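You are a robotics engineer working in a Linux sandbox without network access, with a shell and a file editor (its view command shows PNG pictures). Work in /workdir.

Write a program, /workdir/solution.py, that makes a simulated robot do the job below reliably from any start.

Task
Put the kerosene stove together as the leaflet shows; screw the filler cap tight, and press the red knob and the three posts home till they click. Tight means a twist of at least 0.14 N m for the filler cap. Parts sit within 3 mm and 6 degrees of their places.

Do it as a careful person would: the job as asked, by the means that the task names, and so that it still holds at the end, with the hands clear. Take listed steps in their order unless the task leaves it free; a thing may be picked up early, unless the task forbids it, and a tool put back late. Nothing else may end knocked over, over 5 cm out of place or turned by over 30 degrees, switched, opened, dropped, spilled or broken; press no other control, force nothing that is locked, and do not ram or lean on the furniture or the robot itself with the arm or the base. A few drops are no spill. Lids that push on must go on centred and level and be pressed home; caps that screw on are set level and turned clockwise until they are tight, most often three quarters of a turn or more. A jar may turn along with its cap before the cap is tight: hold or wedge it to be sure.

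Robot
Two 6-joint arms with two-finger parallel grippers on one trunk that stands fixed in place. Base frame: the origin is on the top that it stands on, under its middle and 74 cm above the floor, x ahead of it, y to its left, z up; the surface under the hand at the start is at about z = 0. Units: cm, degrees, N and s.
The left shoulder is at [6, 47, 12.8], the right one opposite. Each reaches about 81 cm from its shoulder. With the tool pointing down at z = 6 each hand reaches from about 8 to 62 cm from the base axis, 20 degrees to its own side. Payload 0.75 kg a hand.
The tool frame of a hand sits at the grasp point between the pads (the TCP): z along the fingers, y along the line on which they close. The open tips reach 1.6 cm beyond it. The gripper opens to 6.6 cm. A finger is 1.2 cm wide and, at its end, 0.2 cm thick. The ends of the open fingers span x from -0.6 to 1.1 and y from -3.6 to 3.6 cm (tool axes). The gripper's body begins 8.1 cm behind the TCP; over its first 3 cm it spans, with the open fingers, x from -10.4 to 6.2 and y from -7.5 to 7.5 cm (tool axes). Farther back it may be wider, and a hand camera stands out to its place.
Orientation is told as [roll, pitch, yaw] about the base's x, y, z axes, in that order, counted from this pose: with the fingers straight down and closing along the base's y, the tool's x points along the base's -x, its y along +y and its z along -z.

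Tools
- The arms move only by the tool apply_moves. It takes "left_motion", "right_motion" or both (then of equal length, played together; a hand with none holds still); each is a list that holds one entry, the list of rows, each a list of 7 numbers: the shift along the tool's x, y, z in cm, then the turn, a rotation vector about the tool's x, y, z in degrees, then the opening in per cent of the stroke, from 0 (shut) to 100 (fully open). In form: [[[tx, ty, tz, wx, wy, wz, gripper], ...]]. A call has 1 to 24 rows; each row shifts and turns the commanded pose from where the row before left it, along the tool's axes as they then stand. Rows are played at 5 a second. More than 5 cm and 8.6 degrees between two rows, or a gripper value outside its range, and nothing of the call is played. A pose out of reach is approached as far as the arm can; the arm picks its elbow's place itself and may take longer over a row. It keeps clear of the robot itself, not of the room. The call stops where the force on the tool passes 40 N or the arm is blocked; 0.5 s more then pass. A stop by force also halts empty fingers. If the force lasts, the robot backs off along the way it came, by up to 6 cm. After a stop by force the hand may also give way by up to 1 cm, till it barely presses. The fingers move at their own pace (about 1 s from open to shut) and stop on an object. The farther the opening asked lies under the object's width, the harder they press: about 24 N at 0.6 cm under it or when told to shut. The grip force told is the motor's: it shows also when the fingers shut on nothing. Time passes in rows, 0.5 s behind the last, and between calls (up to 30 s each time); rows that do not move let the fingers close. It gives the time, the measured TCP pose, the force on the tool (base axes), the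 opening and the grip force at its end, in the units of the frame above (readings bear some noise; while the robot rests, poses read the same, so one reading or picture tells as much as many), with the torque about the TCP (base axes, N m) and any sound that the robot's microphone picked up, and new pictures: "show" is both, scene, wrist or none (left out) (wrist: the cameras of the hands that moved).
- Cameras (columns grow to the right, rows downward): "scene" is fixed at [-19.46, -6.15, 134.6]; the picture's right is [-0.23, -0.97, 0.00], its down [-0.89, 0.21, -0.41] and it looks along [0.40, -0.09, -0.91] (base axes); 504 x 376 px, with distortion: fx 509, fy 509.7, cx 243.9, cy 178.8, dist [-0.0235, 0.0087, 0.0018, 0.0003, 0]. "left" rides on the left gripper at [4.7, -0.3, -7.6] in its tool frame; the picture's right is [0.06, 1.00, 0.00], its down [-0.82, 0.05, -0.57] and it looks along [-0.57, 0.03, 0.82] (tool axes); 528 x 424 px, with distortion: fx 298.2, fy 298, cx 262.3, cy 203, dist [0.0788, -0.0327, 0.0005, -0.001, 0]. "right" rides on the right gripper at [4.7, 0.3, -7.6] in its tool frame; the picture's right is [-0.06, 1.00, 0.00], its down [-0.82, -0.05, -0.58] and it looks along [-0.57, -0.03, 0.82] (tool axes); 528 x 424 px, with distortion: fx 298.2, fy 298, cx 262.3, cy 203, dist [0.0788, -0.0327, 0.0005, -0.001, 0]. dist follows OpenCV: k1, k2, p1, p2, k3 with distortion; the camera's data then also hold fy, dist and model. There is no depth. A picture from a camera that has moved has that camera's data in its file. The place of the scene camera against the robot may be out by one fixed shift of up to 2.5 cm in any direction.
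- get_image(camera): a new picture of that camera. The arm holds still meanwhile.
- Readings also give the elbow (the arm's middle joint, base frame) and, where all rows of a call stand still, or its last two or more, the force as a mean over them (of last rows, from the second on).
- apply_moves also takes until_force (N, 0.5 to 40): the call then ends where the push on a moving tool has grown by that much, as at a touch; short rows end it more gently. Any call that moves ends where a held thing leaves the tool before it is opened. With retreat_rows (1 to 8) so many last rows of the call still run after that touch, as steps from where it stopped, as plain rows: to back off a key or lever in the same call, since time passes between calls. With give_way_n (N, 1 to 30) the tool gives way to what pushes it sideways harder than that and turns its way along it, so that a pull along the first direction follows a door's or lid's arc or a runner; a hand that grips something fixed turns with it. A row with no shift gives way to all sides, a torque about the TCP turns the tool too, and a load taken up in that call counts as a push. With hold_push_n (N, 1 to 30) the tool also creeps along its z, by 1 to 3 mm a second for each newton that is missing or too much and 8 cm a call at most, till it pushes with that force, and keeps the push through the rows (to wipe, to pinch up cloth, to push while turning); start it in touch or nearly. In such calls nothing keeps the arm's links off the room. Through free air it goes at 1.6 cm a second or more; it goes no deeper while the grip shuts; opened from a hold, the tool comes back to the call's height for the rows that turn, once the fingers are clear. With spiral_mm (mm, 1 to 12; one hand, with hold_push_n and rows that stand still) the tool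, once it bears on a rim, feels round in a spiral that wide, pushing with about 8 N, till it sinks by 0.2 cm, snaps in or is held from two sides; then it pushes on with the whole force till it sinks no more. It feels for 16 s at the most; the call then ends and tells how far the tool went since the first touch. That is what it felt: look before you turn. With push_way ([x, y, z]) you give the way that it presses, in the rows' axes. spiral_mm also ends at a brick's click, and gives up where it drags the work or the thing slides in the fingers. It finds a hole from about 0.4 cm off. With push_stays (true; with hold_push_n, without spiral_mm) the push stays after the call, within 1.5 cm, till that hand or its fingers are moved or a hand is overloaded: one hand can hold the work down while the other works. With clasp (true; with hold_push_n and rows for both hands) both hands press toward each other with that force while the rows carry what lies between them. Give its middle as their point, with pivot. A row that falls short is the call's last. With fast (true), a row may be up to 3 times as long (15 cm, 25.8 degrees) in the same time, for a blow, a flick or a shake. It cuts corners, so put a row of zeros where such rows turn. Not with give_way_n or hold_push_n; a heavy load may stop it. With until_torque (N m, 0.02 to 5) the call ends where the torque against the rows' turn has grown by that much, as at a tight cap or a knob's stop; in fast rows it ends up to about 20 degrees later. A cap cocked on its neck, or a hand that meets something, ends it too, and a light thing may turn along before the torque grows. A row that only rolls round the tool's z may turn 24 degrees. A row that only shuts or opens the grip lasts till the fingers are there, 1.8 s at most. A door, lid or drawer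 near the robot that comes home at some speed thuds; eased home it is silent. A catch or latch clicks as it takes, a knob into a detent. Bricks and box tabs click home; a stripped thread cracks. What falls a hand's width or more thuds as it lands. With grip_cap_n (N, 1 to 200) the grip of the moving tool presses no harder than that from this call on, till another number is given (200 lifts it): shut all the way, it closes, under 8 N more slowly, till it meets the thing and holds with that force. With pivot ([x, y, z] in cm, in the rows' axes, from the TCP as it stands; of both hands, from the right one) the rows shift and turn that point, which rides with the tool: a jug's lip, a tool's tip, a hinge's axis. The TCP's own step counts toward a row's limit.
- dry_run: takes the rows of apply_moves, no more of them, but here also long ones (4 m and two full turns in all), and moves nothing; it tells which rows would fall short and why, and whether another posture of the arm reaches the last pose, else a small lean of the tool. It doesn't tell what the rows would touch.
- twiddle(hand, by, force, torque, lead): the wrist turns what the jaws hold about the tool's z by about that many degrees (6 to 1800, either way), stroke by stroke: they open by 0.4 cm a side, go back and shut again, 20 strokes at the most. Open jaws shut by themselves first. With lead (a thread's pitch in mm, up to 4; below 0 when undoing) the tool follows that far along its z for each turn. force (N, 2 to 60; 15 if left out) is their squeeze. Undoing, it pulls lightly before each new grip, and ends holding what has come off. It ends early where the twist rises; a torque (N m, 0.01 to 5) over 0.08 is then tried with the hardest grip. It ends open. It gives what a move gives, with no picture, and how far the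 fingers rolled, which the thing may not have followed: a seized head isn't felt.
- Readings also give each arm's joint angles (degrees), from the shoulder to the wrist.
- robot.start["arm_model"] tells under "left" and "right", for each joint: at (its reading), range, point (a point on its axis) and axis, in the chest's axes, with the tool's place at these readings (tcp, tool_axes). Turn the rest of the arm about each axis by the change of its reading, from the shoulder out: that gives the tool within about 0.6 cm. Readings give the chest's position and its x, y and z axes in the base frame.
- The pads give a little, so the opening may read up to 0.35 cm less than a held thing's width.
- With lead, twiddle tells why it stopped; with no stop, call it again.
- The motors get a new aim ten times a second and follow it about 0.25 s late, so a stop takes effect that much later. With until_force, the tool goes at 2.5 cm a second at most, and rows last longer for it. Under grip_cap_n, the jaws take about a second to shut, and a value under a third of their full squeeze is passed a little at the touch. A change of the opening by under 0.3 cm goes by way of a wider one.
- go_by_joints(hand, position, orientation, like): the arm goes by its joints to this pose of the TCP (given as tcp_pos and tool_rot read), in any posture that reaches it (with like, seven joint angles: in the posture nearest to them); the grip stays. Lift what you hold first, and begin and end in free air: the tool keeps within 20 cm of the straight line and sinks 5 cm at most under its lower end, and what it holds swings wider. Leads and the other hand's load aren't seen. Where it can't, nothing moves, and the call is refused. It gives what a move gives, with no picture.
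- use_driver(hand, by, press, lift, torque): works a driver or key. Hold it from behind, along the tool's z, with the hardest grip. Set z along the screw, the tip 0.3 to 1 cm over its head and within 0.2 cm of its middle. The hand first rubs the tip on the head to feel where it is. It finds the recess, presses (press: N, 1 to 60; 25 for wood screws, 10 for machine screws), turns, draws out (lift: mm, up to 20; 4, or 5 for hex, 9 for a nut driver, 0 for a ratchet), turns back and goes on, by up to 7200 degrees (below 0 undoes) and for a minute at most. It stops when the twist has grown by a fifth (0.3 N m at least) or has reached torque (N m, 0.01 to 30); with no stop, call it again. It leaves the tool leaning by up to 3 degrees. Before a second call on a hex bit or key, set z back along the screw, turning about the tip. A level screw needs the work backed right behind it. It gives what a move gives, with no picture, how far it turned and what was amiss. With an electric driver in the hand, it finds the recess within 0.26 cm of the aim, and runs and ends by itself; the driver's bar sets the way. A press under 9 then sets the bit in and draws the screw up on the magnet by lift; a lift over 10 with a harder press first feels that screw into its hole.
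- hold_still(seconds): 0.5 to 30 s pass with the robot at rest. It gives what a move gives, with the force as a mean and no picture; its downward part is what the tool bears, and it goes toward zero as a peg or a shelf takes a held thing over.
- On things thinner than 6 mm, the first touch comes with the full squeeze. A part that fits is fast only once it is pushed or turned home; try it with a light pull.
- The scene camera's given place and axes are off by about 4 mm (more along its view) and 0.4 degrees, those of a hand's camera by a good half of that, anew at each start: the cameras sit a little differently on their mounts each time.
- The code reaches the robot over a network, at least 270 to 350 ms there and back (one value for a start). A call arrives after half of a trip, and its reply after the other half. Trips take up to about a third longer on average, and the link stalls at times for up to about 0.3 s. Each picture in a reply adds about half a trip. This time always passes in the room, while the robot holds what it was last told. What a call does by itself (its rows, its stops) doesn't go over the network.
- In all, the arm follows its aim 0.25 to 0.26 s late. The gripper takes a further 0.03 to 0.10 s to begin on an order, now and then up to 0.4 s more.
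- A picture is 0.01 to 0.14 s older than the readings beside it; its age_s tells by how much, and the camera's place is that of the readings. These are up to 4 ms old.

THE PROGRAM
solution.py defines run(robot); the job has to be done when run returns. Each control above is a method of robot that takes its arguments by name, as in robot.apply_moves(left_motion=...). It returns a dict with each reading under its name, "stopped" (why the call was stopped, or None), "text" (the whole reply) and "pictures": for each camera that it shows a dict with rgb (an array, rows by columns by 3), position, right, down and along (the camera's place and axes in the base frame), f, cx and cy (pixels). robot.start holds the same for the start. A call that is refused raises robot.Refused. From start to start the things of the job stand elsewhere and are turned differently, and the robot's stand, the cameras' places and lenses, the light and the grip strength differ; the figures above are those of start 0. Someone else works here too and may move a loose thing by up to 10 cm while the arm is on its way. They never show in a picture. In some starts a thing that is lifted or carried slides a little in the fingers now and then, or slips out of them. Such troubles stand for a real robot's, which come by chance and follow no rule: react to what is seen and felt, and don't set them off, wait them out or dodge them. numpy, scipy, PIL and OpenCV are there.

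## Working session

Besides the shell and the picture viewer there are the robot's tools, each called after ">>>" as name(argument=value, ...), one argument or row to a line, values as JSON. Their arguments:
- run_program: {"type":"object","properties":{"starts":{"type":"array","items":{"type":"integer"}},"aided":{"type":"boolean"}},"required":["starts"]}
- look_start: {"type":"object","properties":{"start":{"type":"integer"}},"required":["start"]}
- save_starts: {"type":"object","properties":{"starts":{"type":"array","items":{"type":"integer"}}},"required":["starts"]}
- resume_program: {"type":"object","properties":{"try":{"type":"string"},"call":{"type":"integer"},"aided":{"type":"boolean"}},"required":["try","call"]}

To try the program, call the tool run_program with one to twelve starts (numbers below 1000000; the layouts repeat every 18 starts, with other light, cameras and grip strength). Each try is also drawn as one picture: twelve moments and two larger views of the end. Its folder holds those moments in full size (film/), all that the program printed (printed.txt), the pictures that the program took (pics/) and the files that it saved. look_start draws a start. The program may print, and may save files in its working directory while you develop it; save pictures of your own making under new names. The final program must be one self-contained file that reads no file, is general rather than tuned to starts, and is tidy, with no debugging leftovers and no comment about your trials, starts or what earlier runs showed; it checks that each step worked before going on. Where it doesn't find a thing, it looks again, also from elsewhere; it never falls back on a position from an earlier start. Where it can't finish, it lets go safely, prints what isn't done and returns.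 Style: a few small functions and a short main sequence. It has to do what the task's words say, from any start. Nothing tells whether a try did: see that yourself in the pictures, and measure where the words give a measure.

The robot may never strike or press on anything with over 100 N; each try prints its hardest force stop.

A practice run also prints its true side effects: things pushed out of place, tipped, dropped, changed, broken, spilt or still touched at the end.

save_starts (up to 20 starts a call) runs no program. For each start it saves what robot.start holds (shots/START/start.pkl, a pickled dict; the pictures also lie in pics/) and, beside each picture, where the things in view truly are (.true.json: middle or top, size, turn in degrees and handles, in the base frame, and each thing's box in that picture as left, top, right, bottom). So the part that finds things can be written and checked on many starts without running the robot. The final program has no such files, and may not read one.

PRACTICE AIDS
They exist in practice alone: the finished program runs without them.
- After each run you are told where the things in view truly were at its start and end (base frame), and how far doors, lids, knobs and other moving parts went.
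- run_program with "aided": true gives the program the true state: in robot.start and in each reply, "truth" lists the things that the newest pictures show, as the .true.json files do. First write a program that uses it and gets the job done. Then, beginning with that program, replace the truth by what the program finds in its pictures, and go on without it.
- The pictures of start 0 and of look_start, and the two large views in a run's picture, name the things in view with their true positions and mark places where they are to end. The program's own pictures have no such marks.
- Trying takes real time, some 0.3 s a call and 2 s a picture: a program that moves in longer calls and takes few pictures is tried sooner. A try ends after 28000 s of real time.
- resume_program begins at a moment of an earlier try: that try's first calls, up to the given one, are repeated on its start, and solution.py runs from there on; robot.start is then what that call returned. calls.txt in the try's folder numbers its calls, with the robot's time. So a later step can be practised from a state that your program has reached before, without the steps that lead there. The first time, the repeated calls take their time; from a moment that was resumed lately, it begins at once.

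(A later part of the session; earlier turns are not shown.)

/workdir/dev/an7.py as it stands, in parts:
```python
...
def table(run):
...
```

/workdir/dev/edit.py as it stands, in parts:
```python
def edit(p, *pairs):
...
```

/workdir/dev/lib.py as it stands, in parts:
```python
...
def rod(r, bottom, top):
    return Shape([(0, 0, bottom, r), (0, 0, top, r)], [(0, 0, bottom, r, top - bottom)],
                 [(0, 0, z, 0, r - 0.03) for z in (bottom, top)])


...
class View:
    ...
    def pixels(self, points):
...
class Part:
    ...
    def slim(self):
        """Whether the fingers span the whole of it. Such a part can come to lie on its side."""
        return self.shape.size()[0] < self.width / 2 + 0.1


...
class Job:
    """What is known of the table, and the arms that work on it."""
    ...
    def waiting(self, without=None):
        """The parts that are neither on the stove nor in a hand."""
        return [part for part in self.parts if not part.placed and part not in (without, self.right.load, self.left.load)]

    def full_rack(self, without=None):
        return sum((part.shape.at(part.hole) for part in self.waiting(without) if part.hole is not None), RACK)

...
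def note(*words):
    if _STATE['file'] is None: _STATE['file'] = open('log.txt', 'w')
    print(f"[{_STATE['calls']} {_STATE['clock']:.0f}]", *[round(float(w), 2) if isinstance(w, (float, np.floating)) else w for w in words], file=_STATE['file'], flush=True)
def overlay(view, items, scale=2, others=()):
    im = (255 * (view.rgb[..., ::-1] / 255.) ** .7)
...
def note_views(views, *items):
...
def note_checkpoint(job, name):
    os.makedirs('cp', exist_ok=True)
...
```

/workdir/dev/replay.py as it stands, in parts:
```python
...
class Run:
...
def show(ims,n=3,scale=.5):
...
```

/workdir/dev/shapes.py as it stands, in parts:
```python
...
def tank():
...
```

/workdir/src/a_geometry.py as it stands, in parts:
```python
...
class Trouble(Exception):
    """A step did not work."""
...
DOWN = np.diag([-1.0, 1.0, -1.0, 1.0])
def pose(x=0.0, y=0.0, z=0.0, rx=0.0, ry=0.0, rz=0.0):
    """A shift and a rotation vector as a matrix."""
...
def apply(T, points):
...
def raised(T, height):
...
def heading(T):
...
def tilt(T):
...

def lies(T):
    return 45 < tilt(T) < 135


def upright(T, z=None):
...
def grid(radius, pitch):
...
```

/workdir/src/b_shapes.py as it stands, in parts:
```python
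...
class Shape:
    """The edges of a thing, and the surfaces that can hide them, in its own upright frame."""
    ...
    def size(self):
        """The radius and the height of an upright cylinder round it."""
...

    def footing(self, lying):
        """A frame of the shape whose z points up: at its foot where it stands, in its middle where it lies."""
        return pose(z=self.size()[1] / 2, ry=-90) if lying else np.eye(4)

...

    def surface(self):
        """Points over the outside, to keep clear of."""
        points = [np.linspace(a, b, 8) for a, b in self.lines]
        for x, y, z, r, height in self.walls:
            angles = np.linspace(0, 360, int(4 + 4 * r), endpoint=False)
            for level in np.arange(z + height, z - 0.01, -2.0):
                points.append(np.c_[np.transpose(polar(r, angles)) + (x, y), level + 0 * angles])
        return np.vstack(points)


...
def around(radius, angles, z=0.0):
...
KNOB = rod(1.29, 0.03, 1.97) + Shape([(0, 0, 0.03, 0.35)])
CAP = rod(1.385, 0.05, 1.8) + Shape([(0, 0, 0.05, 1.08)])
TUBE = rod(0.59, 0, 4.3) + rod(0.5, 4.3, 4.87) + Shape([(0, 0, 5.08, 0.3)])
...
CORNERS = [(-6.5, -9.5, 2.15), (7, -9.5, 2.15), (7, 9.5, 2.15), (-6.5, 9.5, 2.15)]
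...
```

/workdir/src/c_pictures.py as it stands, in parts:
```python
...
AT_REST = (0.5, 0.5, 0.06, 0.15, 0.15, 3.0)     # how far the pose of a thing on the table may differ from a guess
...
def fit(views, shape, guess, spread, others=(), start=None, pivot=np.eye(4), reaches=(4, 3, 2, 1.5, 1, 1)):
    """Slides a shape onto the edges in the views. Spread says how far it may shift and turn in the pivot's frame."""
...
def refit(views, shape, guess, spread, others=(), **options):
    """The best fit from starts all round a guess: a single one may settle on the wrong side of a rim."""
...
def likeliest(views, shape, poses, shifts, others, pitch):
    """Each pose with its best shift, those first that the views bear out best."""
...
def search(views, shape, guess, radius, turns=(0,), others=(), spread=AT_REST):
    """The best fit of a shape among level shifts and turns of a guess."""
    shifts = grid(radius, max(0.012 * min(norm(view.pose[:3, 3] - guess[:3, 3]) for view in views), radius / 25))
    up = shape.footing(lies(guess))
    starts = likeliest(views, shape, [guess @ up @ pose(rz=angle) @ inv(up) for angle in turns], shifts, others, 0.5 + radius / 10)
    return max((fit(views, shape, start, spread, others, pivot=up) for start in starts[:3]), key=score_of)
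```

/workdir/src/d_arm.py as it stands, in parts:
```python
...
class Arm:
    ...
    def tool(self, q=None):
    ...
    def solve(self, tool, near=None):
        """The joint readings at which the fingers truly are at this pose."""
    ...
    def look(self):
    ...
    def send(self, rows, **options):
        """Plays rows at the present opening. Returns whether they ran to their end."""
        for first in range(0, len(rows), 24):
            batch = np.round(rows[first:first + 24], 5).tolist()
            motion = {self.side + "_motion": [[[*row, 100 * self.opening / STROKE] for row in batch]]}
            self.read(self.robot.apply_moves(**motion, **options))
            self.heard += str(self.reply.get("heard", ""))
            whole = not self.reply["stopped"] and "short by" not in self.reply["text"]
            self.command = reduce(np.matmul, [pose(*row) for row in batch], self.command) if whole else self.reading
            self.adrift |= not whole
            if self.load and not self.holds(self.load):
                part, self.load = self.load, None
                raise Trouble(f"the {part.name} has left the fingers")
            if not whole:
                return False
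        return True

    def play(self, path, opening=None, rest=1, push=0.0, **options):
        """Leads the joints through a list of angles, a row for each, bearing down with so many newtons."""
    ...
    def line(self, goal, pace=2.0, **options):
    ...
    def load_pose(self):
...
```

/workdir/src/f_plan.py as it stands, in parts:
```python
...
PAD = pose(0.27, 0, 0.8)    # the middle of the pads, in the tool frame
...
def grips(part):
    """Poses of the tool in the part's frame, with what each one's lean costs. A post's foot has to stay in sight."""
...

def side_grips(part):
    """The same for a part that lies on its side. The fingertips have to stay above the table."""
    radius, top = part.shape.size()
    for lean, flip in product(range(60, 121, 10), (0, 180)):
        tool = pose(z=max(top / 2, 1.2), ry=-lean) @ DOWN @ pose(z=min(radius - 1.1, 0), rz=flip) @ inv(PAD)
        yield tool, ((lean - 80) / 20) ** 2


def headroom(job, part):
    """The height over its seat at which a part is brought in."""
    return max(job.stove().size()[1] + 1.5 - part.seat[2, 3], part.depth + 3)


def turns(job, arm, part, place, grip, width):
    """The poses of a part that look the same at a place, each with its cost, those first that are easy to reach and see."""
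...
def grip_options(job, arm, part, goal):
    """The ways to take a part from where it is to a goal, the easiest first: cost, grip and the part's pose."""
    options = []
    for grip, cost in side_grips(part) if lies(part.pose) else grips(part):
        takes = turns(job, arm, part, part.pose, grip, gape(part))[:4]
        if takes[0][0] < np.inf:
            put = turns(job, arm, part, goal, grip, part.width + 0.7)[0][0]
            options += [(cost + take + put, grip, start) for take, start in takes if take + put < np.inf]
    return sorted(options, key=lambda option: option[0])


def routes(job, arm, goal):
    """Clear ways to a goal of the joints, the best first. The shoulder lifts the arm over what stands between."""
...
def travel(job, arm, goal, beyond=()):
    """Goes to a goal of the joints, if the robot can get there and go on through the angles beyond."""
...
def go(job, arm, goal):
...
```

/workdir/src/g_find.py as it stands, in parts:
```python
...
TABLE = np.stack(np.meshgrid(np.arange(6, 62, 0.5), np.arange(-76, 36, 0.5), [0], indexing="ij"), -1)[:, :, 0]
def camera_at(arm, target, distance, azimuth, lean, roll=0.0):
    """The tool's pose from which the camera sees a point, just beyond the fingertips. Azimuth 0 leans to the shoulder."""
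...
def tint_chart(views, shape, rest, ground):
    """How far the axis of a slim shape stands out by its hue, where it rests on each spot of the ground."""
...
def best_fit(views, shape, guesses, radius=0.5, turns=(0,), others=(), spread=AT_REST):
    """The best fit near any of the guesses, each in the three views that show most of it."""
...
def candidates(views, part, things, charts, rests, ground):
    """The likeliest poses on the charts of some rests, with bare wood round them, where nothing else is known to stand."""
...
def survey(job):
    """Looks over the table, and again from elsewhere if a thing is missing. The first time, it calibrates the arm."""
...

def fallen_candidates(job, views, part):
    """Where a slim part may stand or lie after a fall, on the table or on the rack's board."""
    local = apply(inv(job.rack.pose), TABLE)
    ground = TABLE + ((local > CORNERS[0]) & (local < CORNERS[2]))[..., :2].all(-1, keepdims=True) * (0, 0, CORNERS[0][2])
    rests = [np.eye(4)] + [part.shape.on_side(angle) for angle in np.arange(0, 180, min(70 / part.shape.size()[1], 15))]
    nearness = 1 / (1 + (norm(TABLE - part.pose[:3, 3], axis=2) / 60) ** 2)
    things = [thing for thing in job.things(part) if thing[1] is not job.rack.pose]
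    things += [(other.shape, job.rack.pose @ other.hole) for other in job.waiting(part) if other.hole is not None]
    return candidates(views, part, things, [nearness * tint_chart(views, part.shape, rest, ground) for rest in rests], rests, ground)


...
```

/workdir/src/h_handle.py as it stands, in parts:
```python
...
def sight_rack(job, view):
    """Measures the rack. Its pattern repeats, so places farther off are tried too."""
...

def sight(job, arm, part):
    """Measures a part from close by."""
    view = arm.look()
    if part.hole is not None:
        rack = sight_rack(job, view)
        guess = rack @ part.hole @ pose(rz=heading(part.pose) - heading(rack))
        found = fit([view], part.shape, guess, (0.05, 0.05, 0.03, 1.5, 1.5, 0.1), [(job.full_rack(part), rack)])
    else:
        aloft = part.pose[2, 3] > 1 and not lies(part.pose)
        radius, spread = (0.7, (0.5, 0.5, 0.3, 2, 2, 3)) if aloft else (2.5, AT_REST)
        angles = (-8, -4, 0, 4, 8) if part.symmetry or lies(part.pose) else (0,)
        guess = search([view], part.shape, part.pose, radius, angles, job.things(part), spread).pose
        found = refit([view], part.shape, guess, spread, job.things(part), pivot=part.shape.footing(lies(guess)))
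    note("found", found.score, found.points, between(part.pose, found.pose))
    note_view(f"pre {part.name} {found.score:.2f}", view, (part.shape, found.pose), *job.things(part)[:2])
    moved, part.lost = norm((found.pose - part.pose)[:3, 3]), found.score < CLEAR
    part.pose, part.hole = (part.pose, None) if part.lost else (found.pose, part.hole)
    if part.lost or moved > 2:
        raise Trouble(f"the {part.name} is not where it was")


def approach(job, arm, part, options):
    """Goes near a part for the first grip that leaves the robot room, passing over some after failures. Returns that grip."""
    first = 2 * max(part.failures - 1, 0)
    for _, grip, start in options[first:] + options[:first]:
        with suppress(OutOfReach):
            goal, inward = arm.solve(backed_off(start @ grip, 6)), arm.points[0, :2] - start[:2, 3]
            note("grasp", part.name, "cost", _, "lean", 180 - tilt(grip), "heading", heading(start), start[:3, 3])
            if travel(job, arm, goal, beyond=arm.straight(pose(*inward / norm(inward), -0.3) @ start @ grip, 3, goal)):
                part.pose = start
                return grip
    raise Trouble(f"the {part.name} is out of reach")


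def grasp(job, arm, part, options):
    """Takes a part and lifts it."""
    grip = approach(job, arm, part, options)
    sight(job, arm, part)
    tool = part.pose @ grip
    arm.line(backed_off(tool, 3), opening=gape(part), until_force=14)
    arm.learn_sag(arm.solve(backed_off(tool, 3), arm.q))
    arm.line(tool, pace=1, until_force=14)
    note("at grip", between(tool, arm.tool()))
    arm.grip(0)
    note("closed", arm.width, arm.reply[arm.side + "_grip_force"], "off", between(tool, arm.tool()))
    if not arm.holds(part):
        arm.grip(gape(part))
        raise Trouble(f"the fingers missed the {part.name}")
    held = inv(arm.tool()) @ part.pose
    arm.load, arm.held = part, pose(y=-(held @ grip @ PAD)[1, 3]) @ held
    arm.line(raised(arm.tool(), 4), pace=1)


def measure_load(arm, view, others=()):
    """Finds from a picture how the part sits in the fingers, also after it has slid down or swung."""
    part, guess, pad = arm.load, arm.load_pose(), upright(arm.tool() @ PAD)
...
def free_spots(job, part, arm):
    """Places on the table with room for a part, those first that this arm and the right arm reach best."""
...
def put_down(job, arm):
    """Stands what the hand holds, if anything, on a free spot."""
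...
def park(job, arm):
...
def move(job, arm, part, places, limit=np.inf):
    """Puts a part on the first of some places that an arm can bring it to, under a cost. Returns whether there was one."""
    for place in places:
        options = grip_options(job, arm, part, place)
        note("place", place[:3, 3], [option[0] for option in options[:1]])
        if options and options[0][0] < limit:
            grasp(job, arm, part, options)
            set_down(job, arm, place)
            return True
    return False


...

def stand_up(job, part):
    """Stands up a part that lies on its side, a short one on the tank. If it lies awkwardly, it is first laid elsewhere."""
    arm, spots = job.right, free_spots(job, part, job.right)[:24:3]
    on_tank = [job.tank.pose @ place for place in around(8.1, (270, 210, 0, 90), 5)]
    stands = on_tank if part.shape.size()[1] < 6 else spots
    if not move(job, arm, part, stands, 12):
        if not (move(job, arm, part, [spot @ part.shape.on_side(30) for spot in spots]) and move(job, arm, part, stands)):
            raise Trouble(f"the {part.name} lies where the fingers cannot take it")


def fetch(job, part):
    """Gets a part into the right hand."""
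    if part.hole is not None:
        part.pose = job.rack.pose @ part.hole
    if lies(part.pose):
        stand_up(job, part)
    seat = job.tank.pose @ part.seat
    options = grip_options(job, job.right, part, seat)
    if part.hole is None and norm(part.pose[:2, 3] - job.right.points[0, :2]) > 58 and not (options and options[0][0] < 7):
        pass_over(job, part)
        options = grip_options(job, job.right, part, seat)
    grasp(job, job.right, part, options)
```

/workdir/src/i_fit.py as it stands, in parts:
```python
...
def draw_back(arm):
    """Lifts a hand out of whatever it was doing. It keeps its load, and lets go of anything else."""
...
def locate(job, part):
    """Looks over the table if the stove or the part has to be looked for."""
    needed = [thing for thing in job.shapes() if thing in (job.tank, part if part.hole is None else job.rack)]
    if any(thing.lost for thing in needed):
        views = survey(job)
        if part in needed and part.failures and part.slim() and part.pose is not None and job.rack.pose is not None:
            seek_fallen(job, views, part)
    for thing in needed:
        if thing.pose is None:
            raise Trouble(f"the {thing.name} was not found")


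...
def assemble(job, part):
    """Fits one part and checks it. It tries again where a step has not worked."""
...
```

```bash
cd /workdir; for s in 0 2 4 6; do echo "== $s"; grep -E "DROP|TROUBLE|Trace|Error|DONE|GAVE|examined|stopped in" runs/028_start$s/log.txt | grep -v "on purpose" | sed 's/np.False_/F/g; s/np.True_/T/g; s/array//g; s/apply_moves stopped in//; s/(right hand)//' | cut -c1-135; done
```

```text
== 0
[71 154]   >> apply_moves stops so far: 1, the hardest at 56 N | stopped in row 11 : the force on the tool passed its limit at 56 N (th
[71 154] TROUBLE the arm was stopped
[90 182] DONE knob 1
[99 206] TROUBLE the cap  has left the fingers
[105 220] TROUBLE the cap  is not where it was
[115 240] TROUBLE the fingers missed the cap 
[121 252] TROUBLE the cap  is not where it was
[166 335] examined [ 22.06 -30.55   0.  ] False (([ 21.84, -30.82,   0.  ]), F)
[188 382] TROUBLE the cap  has not gone home
[203 402] TROUBLE the cap  has not gone home
[203 402] GAVE UP cap  the cap  has not gone home
[224 447] DROP tube 4 [25.05 -2.06 11.14]
[230 459] TROUBLE the tube is not where it was
[302 585] examined [17.5   3.    2.15] False (([17.41,  2.85,  2.15]), F)
[326 630] DONE tube 2
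[334 652] DROP tube 8 [27.28 -3.37 18.93]
[339 662] TROUBLE the tube is not where it was
[412 792] examined [19.53  1.4   2.74] True (([24.19,  2.17,  2.74]), T)
[447 867] TROUBLE the tube has caught on a rim
[460 886] TROUBLE the tube has caught on a rim
[480 914] DONE tube 4
[488 934] DROP post 5 [29.75 -2.62 11.04]
[493 944] TROUBLE the post is not where it was
[565 1077] examined [42.23 -2.65  0.6 ] True (([32.22,  5.62,  0.6 ]), T)
[612 1173] DONE post 2
== 2
[72 160] TROUBLE the knob has left the fingers
[79 177] TROUBLE the knob is not where it was
[126 266] examined [ 30.57 -38.95   0.  ] False (([ 30.55, -37.99,   1.29]), T)
[166 344] DONE knob 2
[174 363]   >> apply_moves stops so far: 1, the hardest at 61 N | stopped in row 10 : the force on the tool passed its limit at 61 N (t
[174 363] TROUBLE the arm was stopped
[191 390] DONE cap  1
[199 411] DROP tube 6 [19.37 -8.06 19.31]
[204 421] TROUBLE the tube is not where it was
[247 500] examined [18.6  8.6  0. ] False (([18.73,  8.52,  0.  ]), F)
[275 554] DONE tube 2
[284 577] DROP tube 4 [21.36 -5.23 10.93]
[290 588] TROUBLE the tube is not where it was
[366 728] examined [18.18 -1.02  2.74] True None
[375 748] examined [ 13.79 -10.02   2.74] True (([12.78, -5.01,  2.74]), T)
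[375 748] TROUBLE the tube is out of reach
[378 759] TROUBLE the tube is out of reach
[381 768] TROUBLE the tube is out of reach
[384 777] TROUBLE the tube is out of reach
[384 777] GAVE UP tube the tube is out of reach
[389 790] TROUBLE the post is not where it was
[464 932] examined [21.   -7.    2.15] False None
[477 965] examined [ 27.5 -15.5   0. ] False None
[486 987] examined [ 13.4  -10.67   2.75] True None
[497 1018] examined [ 26.5 -32.    0. ] False None
[511 1056] examined [13.5 -9.   0. ] False None
[514 1066] TROUBLE the post is not where it was
[589 1213] examined [21.   -7.    2.15] False None
[602 1246] examined [ 28.  -15.5   0. ] False None
[611 1269] examined [ 13.4  -10.67   2.75] True None
[620 1291] examined [13.43 -8.14  2.75] True None
[631 1322] examined [ 27.  -32.5   0. ] False None
[640 1349] DROP post 9 [ 33.34 -14.94  10.36]
[645 1360] TROUBLE the post is not where it was
[721 1506] examined [ 33.83 -12.5    0.6 ] True (([ 31.75, -12.45,   0.6 ]), T)
[721 1506] TROUBLE the post lies where the fingers cannot take it
[724 1517] TROUBLE the post lies where the fingers cannot take it
[724 1517] GAVE UP post the post lies where the fingers cannot take it
== 4
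[70 147]   >> apply_moves stops so far: 1, the hardest at 40 N | stopped in row 12 : the force on the tool passed its limit at 40 N (th
[70 147] TROUBLE the arm was stopped
[85 170] DONE knob 1
[94 192] TROUBLE the cap  has left the fingers
[101 207] TROUBLE the cap  is not where it was
[146 290] examined [ 20.37 -20.63   0.  ] False (([ 20.3 , -20.66,   0.  ]), F)
[165 329] TROUBLE the cap  has not gone home
[174 342] TROUBLE the cap  has not gone home
[184 356] TROUBLE the cap  has not gone home
[195 371] TROUBLE the cap  has not gone home
[195 371] GAVE UP cap  the cap  has not gone home
[215 414] DROP tube 8 [26.82 -5.67 16.88]
[225 435] TROUBLE the fingers missed the tube
[231 446] TROUBLE the tube is not where it was
[304 573] examined [17.09 -5.87  2.74] True (([18.43, -0.96,  2.74]), T)
[350 656] DONE tube 3
[358 677] DROP tube 9 [28.18 -9.96 14.71]
[364 689] TROUBLE the tube is not where it was
[437 818] examined [31.46 -5.14  0.59] True None
[446 838] examined [14.18  8.48  2.74] True None
[453 856] examined [16.68 12.98  2.74] True None
[460 871] examined [14.5   8.5   2.15] False None
[468 891] examined [16.5  13.    2.15] False None
[471 900] TROUBLE the tube is not where it was
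[544 1027] examined [31.46 -5.14  0.59] True (([26.2 , -3.95,  0.59]), T)
[544 1027] TROUBLE the tube lies where the fingers cannot take it
[547 1036] TROUBLE the tube lies where the fingers cannot take it
[550 1043] TROUBLE the tube lies where the fingers cannot take it
[550 1043] GAVE UP tube the tube lies where the fingers cannot take it
[561 1069]   >> apply_moves stops so far: 1, the hardest at 40 N | stopped in row 1 : the held thing left the tool; the commanded pose 
[561 1069] DROP post 8 [19.43 -1.71  4.41]
[562 1071]   >> apply_moves stops so far: 2, the hardest at 50 N | stopped in row 7 : the force on the tool passed its limit at 50 N (t
[568 1082] TROUBLE the post is not where it was
[640 1218] examined [11.96  5.06  2.75] True None
[649 1238] examined [23.    4.5   2.15] False None
[662 1269] examined [37.52 -6.41  0.6 ] True (([26.14, -4.17,  0.6 ]), T)
[666 1280] TROUBLE the post is not where it was
[742 1424] examined [38.87 -7.5   0.6 ] True (([26.13, -4.17,  0.6 ]), T)
[747 1438]   >> apply_moves stops so far: 2, the hardest at 50 N | stopped in row 3 : the force on the tool changed by as much as was a
[747 1438] TROUBLE the arm was stopped
[750 1444] TROUBLE the post lies where the fingers cannot take it
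[753 1452] TROUBLE the post lies where the fingers cannot take it
[753 1452] GAVE UP post the post lies where the fingers cannot take it
== 6
[71 150] TROUBLE the knob has left the fingers
[78 168] TROUBLE the knob is not where it was
[119 236] examined [ 17.32 -51.86   0.  ] False (([ 17.66, -52.82,   1.29]), T)
[120 236] TROUBLE the knob is out of reach
[124 244] TROUBLE the knob is out of reach
[128 251] TROUBLE the knob is out of reach
[131 256] TROUBLE the knob is out of reach
[131 256] GAVE UP knob the knob is out of reach
[142 284]   >> apply_moves stops so far: 1, the hardest at 45 N | stopped in row 11 : the force on the tool passed its limit at 45 N (t
[142 284] TROUBLE the arm was stopped
[157 307] DONE cap  1
[165 327] DROP tube 4 [ 25.37 -17.03   9.7 ]
[171 338] TROUBLE the tube is not where it was
[220 427] examined [ 25.28 -67.55   0.  ] False None
[227 445] examined [ 56.68 -51.02   0.59] True None
[238 471] examined [ 25.  -68.5   0. ] False None
[245 487] examined [ 27. -62.   0.] False None
[248 494] examined [ 47.54 -75.54   0.59] True None
[254 507] examined [ 56.68 -40.52   0.59] True None
[258 518] TROUBLE the tube is not where it was
[331 643] examined [ 30.54 -75.54   0.59] True None
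[342 669] examined [ 24.09 -70.87   0.59] True None
[350 692] examined [ 27.96 -75.5    0.59] True None
[353 696] examined [ 27.54 -75.54   0.59] True (([ 21.27, -73.71,   0.59]), T)
[353 696] TROUBLE the tube lies where the fingers cannot take it
[356 704] TROUBLE the tube lies where the fingers cannot take it
[359 711] TROUBLE the tube lies where the fingers cannot take it
[359 711] GAVE UP tube the tube lies where the fingers cannot take it
[371 744] DROP tube 7 [ 26.23 -15.16  18.83]
[376 753] TROUBLE the tube is not where it was
[456 900] examined [ 23.   -10.     2.15] False (([23.17, -9.87,  2.15]), F)
[477 940] TROUBLE the tube has caught on a rim
[486 953] TROUBLE the tube has caught on a rim
[508 983] DONE tube 4
[516 1003] DROP post 4 [ 30.26 -14.29  10.16]
[521 1012] TROUBLE the post is not where it was
[600 1164] examined [ 18.59 -19.4    2.75] True None
[614 1200] examined [ 16.59 -24.4    0.6 ] True None
[614 1200] examined [32.29 21.36  0.6 ] True None
[618 1212] examined [31.19 18.46  0.6 ] True None
[633 1247] examined [ 18.51 -20.16   2.75] True None
[636 1257] TROUBLE the post is not where it was
[715 1409] examined [ 18.02 -19.2    2.75] True None
[729 1444] examined [ 16.59 -24.4    0.6 ] True None
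[729 1444] examined [32.29 21.36  0.6 ] True None
[733 1457] examined [31.79 18.36  0.6 ] True None
[748 1491] examined [ 18.51 -20.16   2.75] True None
[751 1501] TROUBLE the post is not where it was
[831 1658] examined [ 18.59 -19.4    2.75] True None
[845 1694] examined [ 16.59 -24.4    0.6 ] True None
[858 1726] examined [ 19.12 -19.08   2.75] True None
[858 1726] examined [32.29 21.36  0.6 ] True None
[862 1739] examined [31.19 18.46  0.6 ] True None
[865 1749] TROUBLE the post is not where it was
[945 1904] examined [ 18.59 -19.4    2.75] True None
[959 1940] examined [ 16.59 -24.4    0.6 ] True None
[963 1952] examined [31.79 18.36  0.6 ] True None
[963 1952] examined [32.29 21.36  0.6 ] True None
[978 1988] examined [ 30.59 -20.15   0.6 ] True None
[981 1998] TROUBLE the post is not where it was
[981 1998] GAVE UP post the post is not where it was
```

```bash
cd /workdir; grep -B4 "stopped in row 11" runs/028_start0/log.txt | cut -c1-150; echo; awk -F'[][ ]' '$2>=553 && $2<=563' runs/028_start4/log.txt | grep -v "   fit" | cut -c1-210; grep -E "view [0-9]+ (pre cap|pre post)" runs/028_start[024]/log.txt | cut -c1-70 | head -20
```

```text
[68 147]    play 4 miss [-0.04 -0.17 -0.04 -0.02  0.18 -0.03] cm [ 0.01 -0.01  0.07] w 4.42 F [0.1, 0.9, 0.6]
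[68 147] at grip [ 0.02 -0.02 -0.07  0.01 -0.03  0.  ]
[69 149] closed 2.46 24.0 off [ 0.06 -0.02 -0.02  0.02  0.07  0.  ]
[70 151]    play 4 miss [-0.08 -0.07 -0.25  0.27  0.39 -0.52] cm [0.   0.07 0.13] w 2.46 F [0.2, -0.2, -2.7]
[71 154]   >> apply_moves stops so far: 1, the hardest at 56 N | stopped in row 11 (right hand): the force on the tool passed its limit at 56 N (the r

[553 1051]   >> apply_moves stops so far: 1, the hardest at 40 N
[553 1051]    play 1 miss [ 0.02 -0.07 -0.09  0.29  0.06 -0.03] cm [-0.09  0.05  0.09] w 6.57 F [0.8, 0.4, 0.4]
[553 1051] CHECKPOINT 553 post
[553 1051] grasp post cost 0.72 lean 8.0 heading 65.19 [19.66 -1.86  0.5 ]
[555 1057]   >> apply_moves stops so far: 1, the hardest at 40 N
[555 1057]    play 11 miss [-0.01  0.05  0.01  0.28  0.02 -0.35] cm [-0.09  0.02 -0.05] w 6.57 F [-1.0, -5.4, -1.4]
[556 1058]   >> apply_moves stops so far: 1, the hardest at 40 N
[556 1058] rack 0.5 700 [-0.13 -0.01 -0.04  0.   -0.02  0.05] far 0.5
[556 1058] found 0.52 125 [-0.01  0.12 -0.04 -0.11 -0.   -0.  ]
[556 1058] view 145 pre post 0.52
[557 1061]   >> apply_moves stops so far: 1, the hardest at 40 N
[557 1061]    play 2 miss [ 0.05  0.19 -0.28  0.03  0.2  -0.06] cm [-0.03  0.07 -0.01] w 2.97 F [0.2, 0.6, 1.2]
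[558 1063]   >> apply_moves stops so far: 1, the hardest at 40 N
[558 1063]    play 3 miss [ 0.08  0.29 -0.42  0.07  0.34  0.22] cm [-0.06  0.1  -0.03] w 2.97 F [-0.4, 0.9, 2.4]
[558 1063] at grip [-0.06  0.1   0.03 -0.04  0.22  0.16]
[559 1066]   >> apply_moves stops so far: 1, the hardest at 40 N
[559 1066] closed 1.08 26.0 off [-0.06  0.09  0.2  -0.04  0.12  0.18]
[560 1068]   >> apply_moves stops so far: 1, the hardest at 40 N
[560 1068]    play 5 miss [ 0.02  0.96 -0.32  0.05  0.28  0.07] cm [-0.01  0.09 -0.63] w 1.25 F [-0.7, 0.3, -2.5]
[561 1069]   >> apply_moves stops so far: 1, the hardest at 40 N | stopped in row 1 (right hand): the held thing left the tool; the commanded pose is now the measured one
[561 1069] DROP post 8 [19.43 -1.71  4.41]
[561 1069] TROUBLE dropped on purpose
[562 1071]   >> apply_moves stops so far: 2, the hardest at 50 N | stopped in row 7 (right hand): the force on the tool passed its limit at 50 N (the readings are from after the stop); the commanded pose is now
[563 1073]   >> apply_moves stops so far: 2, the hardest at 50 N
[563 1073]    play 4 miss [-0.01 -0.64 -0.66 -0.02  0.06  0.26] cm [0.05 0.17 0.87] w 0.6 F [-0.1, 0.4, -1.2]
runs/028_start0/log.txt:[93 191] view 26 pre cap  0.67
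runs/028_start0/log.txt:[105 220] view 27 pre cap  0.56
runs/028_start0/log.txt:[111 231] view 28 pre cap  0.64
runs/028_start0/log.txt:[121 252] view 29 pre cap  0.09
runs/028_start0/log.txt:[170 351] view 43 pre cap  0.66
runs/028_start0/log.txt:[483 922] view 119 pre post 0.70
runs/028_start0/log.txt:[493 944] view 120 pre post 0.13
runs/028_start0/log.txt:[569 1089] view 144 pre post 0.54
runs/028_start0/log.txt:[588 1131] view 145 pre post 0.54
runs/028_start2/log.txt:[169 351] view 43 pre cap  0.65
runs/028_start2/log.txt:[389 790] view 99 pre post 0.26
runs/028_start2/log.txt:[514 1066] view 138 pre post 0.36
runs/028_start2/log.txt:[635 1336] view 176 pre post 0.55
runs/028_start2/log.txt:[645 1360] view 177 pre post 0.32
runs/028_start4/log.txt:[88 178] view 26 pre cap  0.60
runs/028_start4/log.txt:[101 207] view 27 pre cap  0.35
runs/028_start4/log.txt:[150 303] view 41 pre cap  0.59
runs/028_start4/log.txt:[556 1058] view 145 pre post 0.52
runs/028_start4/log.txt:[568 1082] view 146 pre post 0.19
runs/028_start4/log.txt:[666 1280] view 177 pre post 0.33
```

```bash
cd /workdir; python3 - <<'EOF'
import cv2,numpy as np
f=[('028_start0',27),('028_start0',43),('028_start4',27),('028_start4',41),('028_start2',99),('028_start2',138)]
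ims=[cv2.resize(cv2.imread(f'runs/{r}/ov/{n:03d}.jpg')[250:,150:900],None,fx=.6,fy=.6,interpolation=cv2.INTER_AREA) for r,n in f]
cv2.imwrite('v/a.png',np.vstack([np.hstack(ims[:3]),np.hstack(ims[3:])]))
EOF
grep -E "lower|trim|load " runs/028_start0/log.txt | awk -F'[][ ]' '$2>=172 && $2<=189' | cut -c1-160
```

```text
[177 366] load 0.62 65 [-0.03 -0.   -0.    0.11  0.43 -0.  ] kept 0.62 slid 0.63
[179 369] load 0.64 64 [-0.01  0.   -0.01  0.11  0.18  0.01] kept 0.64 slid 0.64
[181 372] load 0.59 65 [ 0.01 -0.    0.01  0.01 -0.12 -0.01] kept 0.59 slid 0.59
[181 372] trim [-0.07 -0.13 -0.01] tilt [-0.15  0.29] z 0.86
[182 374] trim [ 0.1  -0.06  0.  ] tilt [-0.07  0.7 ] z 0.76
[183 375] trim [ 0.08 -0.1   0.  ] tilt [-0.07  0.6 ] z 0.77
[184 376] trim [ 0.11 -0.01  0.  ] tilt [-0.17  0.8 ] z 0.76
[185 377] trim [ 0.09 -0.03  0.  ] tilt [-0.17  0.7 ] z 0.77
[186 379] trim [ 0.08 -0.04  0.  ] tilt [-0.17  0.7 ] z 0.77
[188 382] lower -0.1 1 rel [0.03 0.11 0.58 0.23 0.09 0.07] F [-3.2, -3.5, 15.3] w 2.69
```

View /workdir/v/a.png

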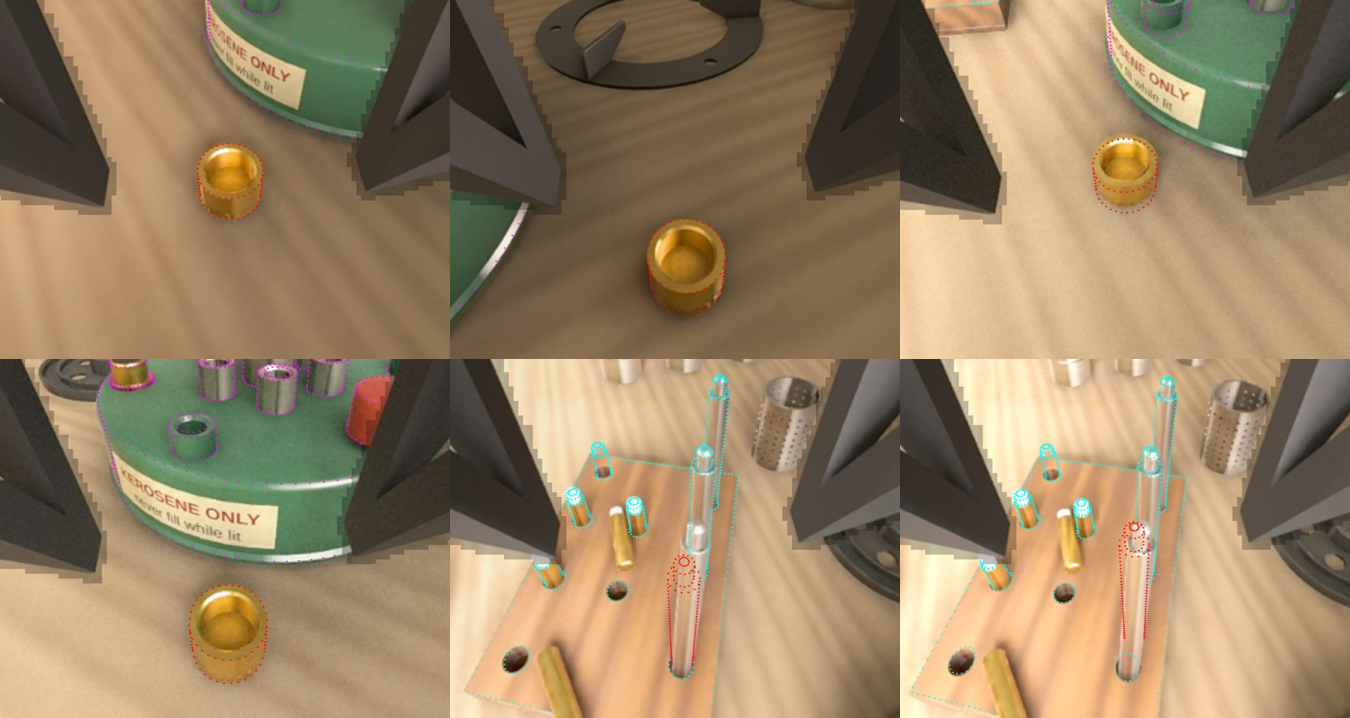

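```bash
cd /workdir; python3 - <<'EOF'
import sys; sys.path.insert(0,'dev')
from edit import edit
edit('a_geometry.py',
('''def lies(T):
    return 45 < tilt(T) < 135
''','''def stands(T):
    return tilt(T) < 45


def lies(T):
    return 45 <= tilt(T) < 135
'''))
edit('b_shapes.py',
(('    def footing(','    def surface('),'''    def end_for_end(self):
        return pose(z=self.size()[1], rx=180)

    def on_side(self, angle):
        radius, top = self.size()
        return pose(z=radius, rz=angle) @ pose(x=-top / 2, ry=90)

    def footing(self, T):
        """The frame on the ground under the shape, in the shape's frame, where it stands, lies or is upside down."""
        return inv(self.on_side(0)) if lies(T) else np.eye(4) if stands(T) else self.end_for_end()

'''),
('Shape([(0, 0, 0.05, 1.08)])','Shape([(0, 0, 0.05, 1.03)])'))
edit('c_pictures.py',('up = shape.footing(lies(guess))','up = shape.footing(guess)'))
edit('d_arm.py',('''                part, self.load = self.load, None
''','''                part, self.load = self.load, None
                part.lost = part.slim()
'''))
edit('f_plan.py',
(('def side_grips(','def headroom('),'''def righting_grips(part):
    """The same for a part that lies on its side or is upside down. The fingertips have to stay above the table."""
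    radius, top = part.shape.size()
    level = max(top / 2, 1.2) if lies(part.pose) else top - 1.2
    for lean, flip in product(range(-30, 31, 10), (0, 180)):
        at = pose(z=level, ry=-tilt(part.pose) - lean)
        yield at @ DOWN @ pose(z=min(radius - 1.1, 0), rz=flip) @ inv(PAD), ((lean + 10) / 20) ** 2


'''),
('side_grips(part) if lies(part.pose) else grips(part):','grips(part) if stands(part.pose) else righting_grips(part):'))
edit('g_find.py',
('shape.footing(lies(guess))','shape.footing(guess)'),
(('def fallen_candidates(','# ---' if 0 else None),'''def fallen_candidates(job, views, part, near):
    """Where a slim part may stand or lie after a fall near a point, on the table or on the rack's board."""
    local = apply(inv(job.rack.pose), TABLE)
    ground = TABLE + ((local > CORNERS[0]) & (local < CORNERS[2]))[..., :2].all(-1, keepdims=True) * (0, 0, CORNERS[0][2])
    rests = [np.eye(4)] + [part.shape.on_side(angle) for angle in np.arange(0, 180, min(70 / part.shape.size()[1], 15))]
    odds = (TABLE[..., 0] < job.far) * (TABLE[..., 1] > job.side) / (1 + (norm(TABLE - near, axis=2) / 60) ** 2)
    things = [thing for thing in job.things(part) if thing[1] is not job.rack.pose]
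    things += [(other.shape, job.rack.pose @ other.hole) for other in job.waiting(part) if other.hole is not None]
    return candidates(views, part, things, [odds * tint_chart(views, part.shape, rest, ground) for rest in rests], rests, ground)


def examine(job, part, foot):
    """Looks at a spot from several sides. Returns how a slim part stands or lies there, if it does."""
    arm, shape, top, others, views = job.right, part.shape, part.shape.size()[1], job.things(part), []
    for azimuth, lean in ((0, 0), (-60, 20), (60, 20), (0, 25)):
        with suppress(Trouble):
            go(job, arm, arm.solve(camera_at(arm, foot[:3, 3], 24, azimuth, lean)))
            views.append(arm.look())
    guesses = [foot, foot @ shape.on_side(0), foot @ shape.on_side(180)] if views else []
    found = best_fit(views, shape, guesses, 2, np.linspace(-180, 180, 19) / top, others)
    if found is not None and (lies(found) or top < 3):
        ends = [refit(views, shape, T, AT_REST, others, pivot=shape.footing(T)) for T in (found, found @ shape.end_for_end())]
        note("ends", [(end.score, end.points) for end in ends])
        found = max(ends, key=lambda end: (end.score - 0.3) * end.points).pose
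    note_views(views, (shape, foot if found is None else found))
    return found


def seek_fallen(job, part):
    """Finds a slim part that has been handled, and so may have fallen over."""
    before, views = part.pose, survey(job)
    guesses = [] if part.lost else [part.pose]
    for guess in guesses + fallen_candidates(job, views, part, before[:3, 3]) + [before]:
        found = examine(job, part, upright(guess @ part.shape.footing(guess)))
        part.pose, part.lost = before if found is None else found, found is None
        note("examined", guess[:3, 3], lies(guess), None if part.lost else (part.pose[:3, 3], round(tilt(part.pose))))
        if not part.lost:
            return


'''))
edit('h_handle.py',
(('def sight(','    note("found"'),'''def sight_in_rack(job, view, part):
    """Measures a tube or a post in its hole. It may lean there."""
    rack = sight_rack(job, view)
    guess = rack @ part.hole @ pose(rz=heading(part.pose) - heading(rack))
    spread, others = (0.05, 0.05, 0.03, 1.5, 1.5, 0.1), [(job.full_rack(part), rack)]
    found = fit([view], part.shape, guess, spread, others)
    if found.score < 0.4:
        leaning = [guess @ pose(0, 0, 0, *angles) for angles in grid(10, 2)]
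        starts = likeliest([view], part.shape, leaning, np.zeros((1, 3)), others, 0.5)[:6]
        found = max([found, *(fit([view], part.shape, start, spread, others) for start in starts)], key=score_of)
    return found


def sight_loose(job, view, part):
    """Measures a part that stands or lies by itself. On the stove, it may also sit high or askew."""
    aloft = stands(part.pose) and part.pose[2, 3] > 1
    radius, spread = (0.7, (0.5, 0.5, 0.3, 2, 2, 3)) if aloft else (2.5, AT_REST)
    angles = (-8, -4, 0, 4, 8) if part.symmetry or lies(part.pose) else (0,)
    guess = search([view], part.shape, part.pose, radius, angles, job.things(part), spread).pose
    return refit([view], part.shape, guess, spread, job.things(part), pivot=part.shape.footing(guess))


def sight(job, arm, part):
    """Measures a part from close by."""
    view = arm.look()
    found = sight_loose(job, view, part) if part.hole is None else sight_in_rack(job, view, part)
'''),
('''                return grip
    raise Trouble(f"the {part.name} is out of reach")
''','''                return grip
    return None
'''),
('after failures. Returns that grip.','after failures. Returns that grip, if any.'),
('''    """Takes a part and lifts it."""
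    grip = approach(job, arm, part, options)
''','''    """Takes a part and lifts it. Returns whether it was in reach."""
    grip = approach(job, arm, part, options)
    if grip is None:
        return False
'''),
('''    arm.line(raised(arm.tool(), 4), pace=1)


def measure''','''    arm.line(raised(arm.tool(), 4), pace=1)
    return True


def measure'''),
('''        if options and options[0][0] < limit:
            grasp(job, arm, part, options)
''','''        if grasp(job, arm, part, [option for option in options if option[0] < limit]):
'''),
(('def stand_up(','def fetch('),'''def stand_up(job, part):
    """Stands up a part that has fallen over, by quarter turns. A short one goes on the tank, which leaves the gripper room."""
    arm, spots = job.right, free_spots(job, part, job.right)[:24:3]
    on_tank = [job.tank.pose @ place for place in around(8.1, (270, 210, 0, 90), 5)]
    places = on_tank if part.shape.size()[1] < 6 else spots
    if not lies(part.pose):
        move(job, arm, part, [place @ part.shape.on_side(angle) for place in on_tank for angle in range(0, 360, 45)], 20)
    if lies(part.pose) and not move(job, arm, part, places, 12):
        move(job, arm, part, [spot @ part.shape.on_side(30) for spot in spots])
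        move(job, arm, part, places)
    if not stands(part.pose):
        raise Trouble(f"the {part.name} lies where the fingers cannot take it")


'''),
('''    if lies(part.pose):
        stand_up''','''    if not stands(part.pose):
        stand_up'''),
('''    grasp(job, job.right, part, options)
''','''    if not grasp(job, job.right, part, options):
        raise Trouble(f"the {part.name} is out of reach")
'''))
edit('i_fit.py',
(('    if any(thing.lost for thing in needed):','    for thing in needed:'),'''    if part in needed and part.lost and part.slim() and part.pose is not None and job.rack.pose is not None:
        seek_fallen(job, part)
    elif any(thing.lost for thing in needed):
        survey(job)
'''))
EOF
cat > dev/x10.py <<'EOF'

# deliberate drops in the real program: the first carry of chosen parts ends with the fingers opening in mid-air
_bring_over = bring_over; _DROPS = {}
def bring_over(job, arm):
    part = arm.load; k = job.parts.index(part)
    if k in _DROPS:
        row, spin = _DROPS.pop(k)
        seat = turns(job, arm, part, job.tank.pose @ part.seat, inv(arm.held), part.width + 0.7)[0][1]
        path = routes(job, arm, arm.solve(raised(seat, headroom(job, part)) @ inv(arm.held)))[0][:row + 1]
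        arm.play(path)
        if spin:
            with suppress(Trouble): travel(job, arm, arm.solve(arm.tool() @ PAD @ pose(ry=spin) @ inv(PAD), arm.q))
        note('DROP', part.name, row, arm.load_pose()[:3, 3], tilt(arm.load_pose()))
        arm.load, part.lost = None, part.slim(); arm.grip(part.width + 1.5)
        raise Trouble('dropped on purpose')
    _bring_over(job, arm)

def note_truth(arm, part, look=False):
    note('truth', [(t['name'], *t['centre'], t['tilt'], t['yaw']) for t in arm.reply.get('truth') or [] if part.name.strip() in t['name']])

def run(robot):
    job = Job(robot); park(job, job.left); survey(job)
    rng = np.random.default_rng(int(abs(robot.start['right_force'][1]) * 100))
    for k in PLAN:
        part = job.parts[k]; _DROPS[k] = (int(rng.integers(2, 6)), 40) if k < 2 or k == 11 else (int(rng.integers(1, 7)), 0)
        note_checkpoint(job, part.name)
        try:
            if k == 1: part.name = 'cap '
            assemble(job, part); note('DONE', part.name, part.failures)
        except Trouble as trouble:
            note('GAVE UP', part.name, trouble); draw_back(job.right); put_down(job, job.right)
PLAN = (0, 1, 2, 5, 13)
ATTEMPTS = 6
EOF
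python3 build.py dev/x10.py; python3 - <<'EOF'
import sys; sys.path.insert(0,'/workdir/dev')
from replay import *
import time
r=Run('028_start0'); job=r.job(95); arm=job.right; cap=job.parts[1]
for n in (26,27,43):
    v=r.view(n); T=v.items[0]
    print(n,[(round(f.score,2),f.points,round((f.score-.3)*f.points,1)) for G in (T,T@CAP.end_for_end()) for f in [refit([v],CAP,G,AT_REST,pivot=CAP.footing(G))]])
cap.pose=T@CAP.end_for_end(); t0=time.time()
for place in [job.tank.pose@p for p in around(8.1,(270,210),5)]:
    print([(a,round(float(o[0][0]),1),round(180-tilt(o[0][1]))) for a in range(0,360,45) for o in [grip_options(job,arm,cap,place@CAP.on_side(a))] if o],time.time()-t0)
r=Run('028_start2'); job=r.job(389); v=r.view(99); post=job.parts[13]; post.pose=v.items[0]
f=sight_in_rack(job,v,post); print(f.score,tilt(f.pose))
EOF
```

```text
26 [(np.float64(0.67), 64, np.float64(23.6)), (np.float64(0.51), 89, np.float64(18.4))]
27 [(np.float64(0.56), 65, np.float64(17.1)), (np.float64(0.5), 90, np.float64(18.4))]
43 [(np.float64(0.67), 64, np.float64(23.4)), (np.float64(0.55), 89, np.float64(22.1))]
[(180, 4.8, 150), (225, 13.9, 150), (270, 6.0, 150)] 8.86205506324768
[(90, 4.6, 150), (135, 11.1, 150), (180, 7.0, 150)] 18.41537570953369
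0.6055712806299461 8.354136885185898
```

```bash
cd /workdir; python3 - <<'EOF'
import sys; sys.path.insert(0,'/workdir/dev')
from replay import *
A=Run('028_start0'); B=Run('028_start4')
vs=[A.view(26),A.view(27),A.view(43),B.view(27),B.view(41)]
for rb,zb in ((0.98,.05),(1.03,.05),(1.08,.05),(1.13,.05),(1.03,0),(1.08,0)):
    S=rod(1.385,zb,1.8)+Shape([(0,0,zb,rb)]); out=[]
    for v in vs:
        T=v.items[0]; out.append([round(float((f.score-.3)*f.points)) for G in (T,T@S.end_for_end()) for f in [refit([v],S,G,AT_REST,pivot=S.footing(G))]])
    print(rb,zb,out)
S=CAP; ims=[]
for v in vs[1:]:
    G=v.items[0]@S.end_for_end(); F=refit([v],S,G,AT_REST,pivot=S.footing(G)).pose
    im=overlay(v,[(S,F)],scale=4); u,w=(np.array([528,424])-v.pixels(F[:3,3]))*4; ims.append(cv2.getRectSubPix(im,(340,380),(float(u),float(w)+40)))
show(ims,4,1)
EOF
```

```text
0.98 0.05 [[24, 19], [17, 19], [23, 24], [21, 24], [19, 23]]
1.03 0.05 [[24, 18], [17, 18], [23, 22], [21, 22], [19, 19]]
1.08 0.05 [[24, 19], [17, 23], [23, 28], [21, 26], [19, 24]]
1.13 0.05 [[24, 18], [17, 28], [23, 33], [21, 30], [19, 30]]
1.03 0 [[23, 18], [16, 17], [22, 21], [20, 22], [18, 16]]
1.08 0 [[24, 18], [16, 22], [22, 29], [20, 26], [18, 24]]
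```

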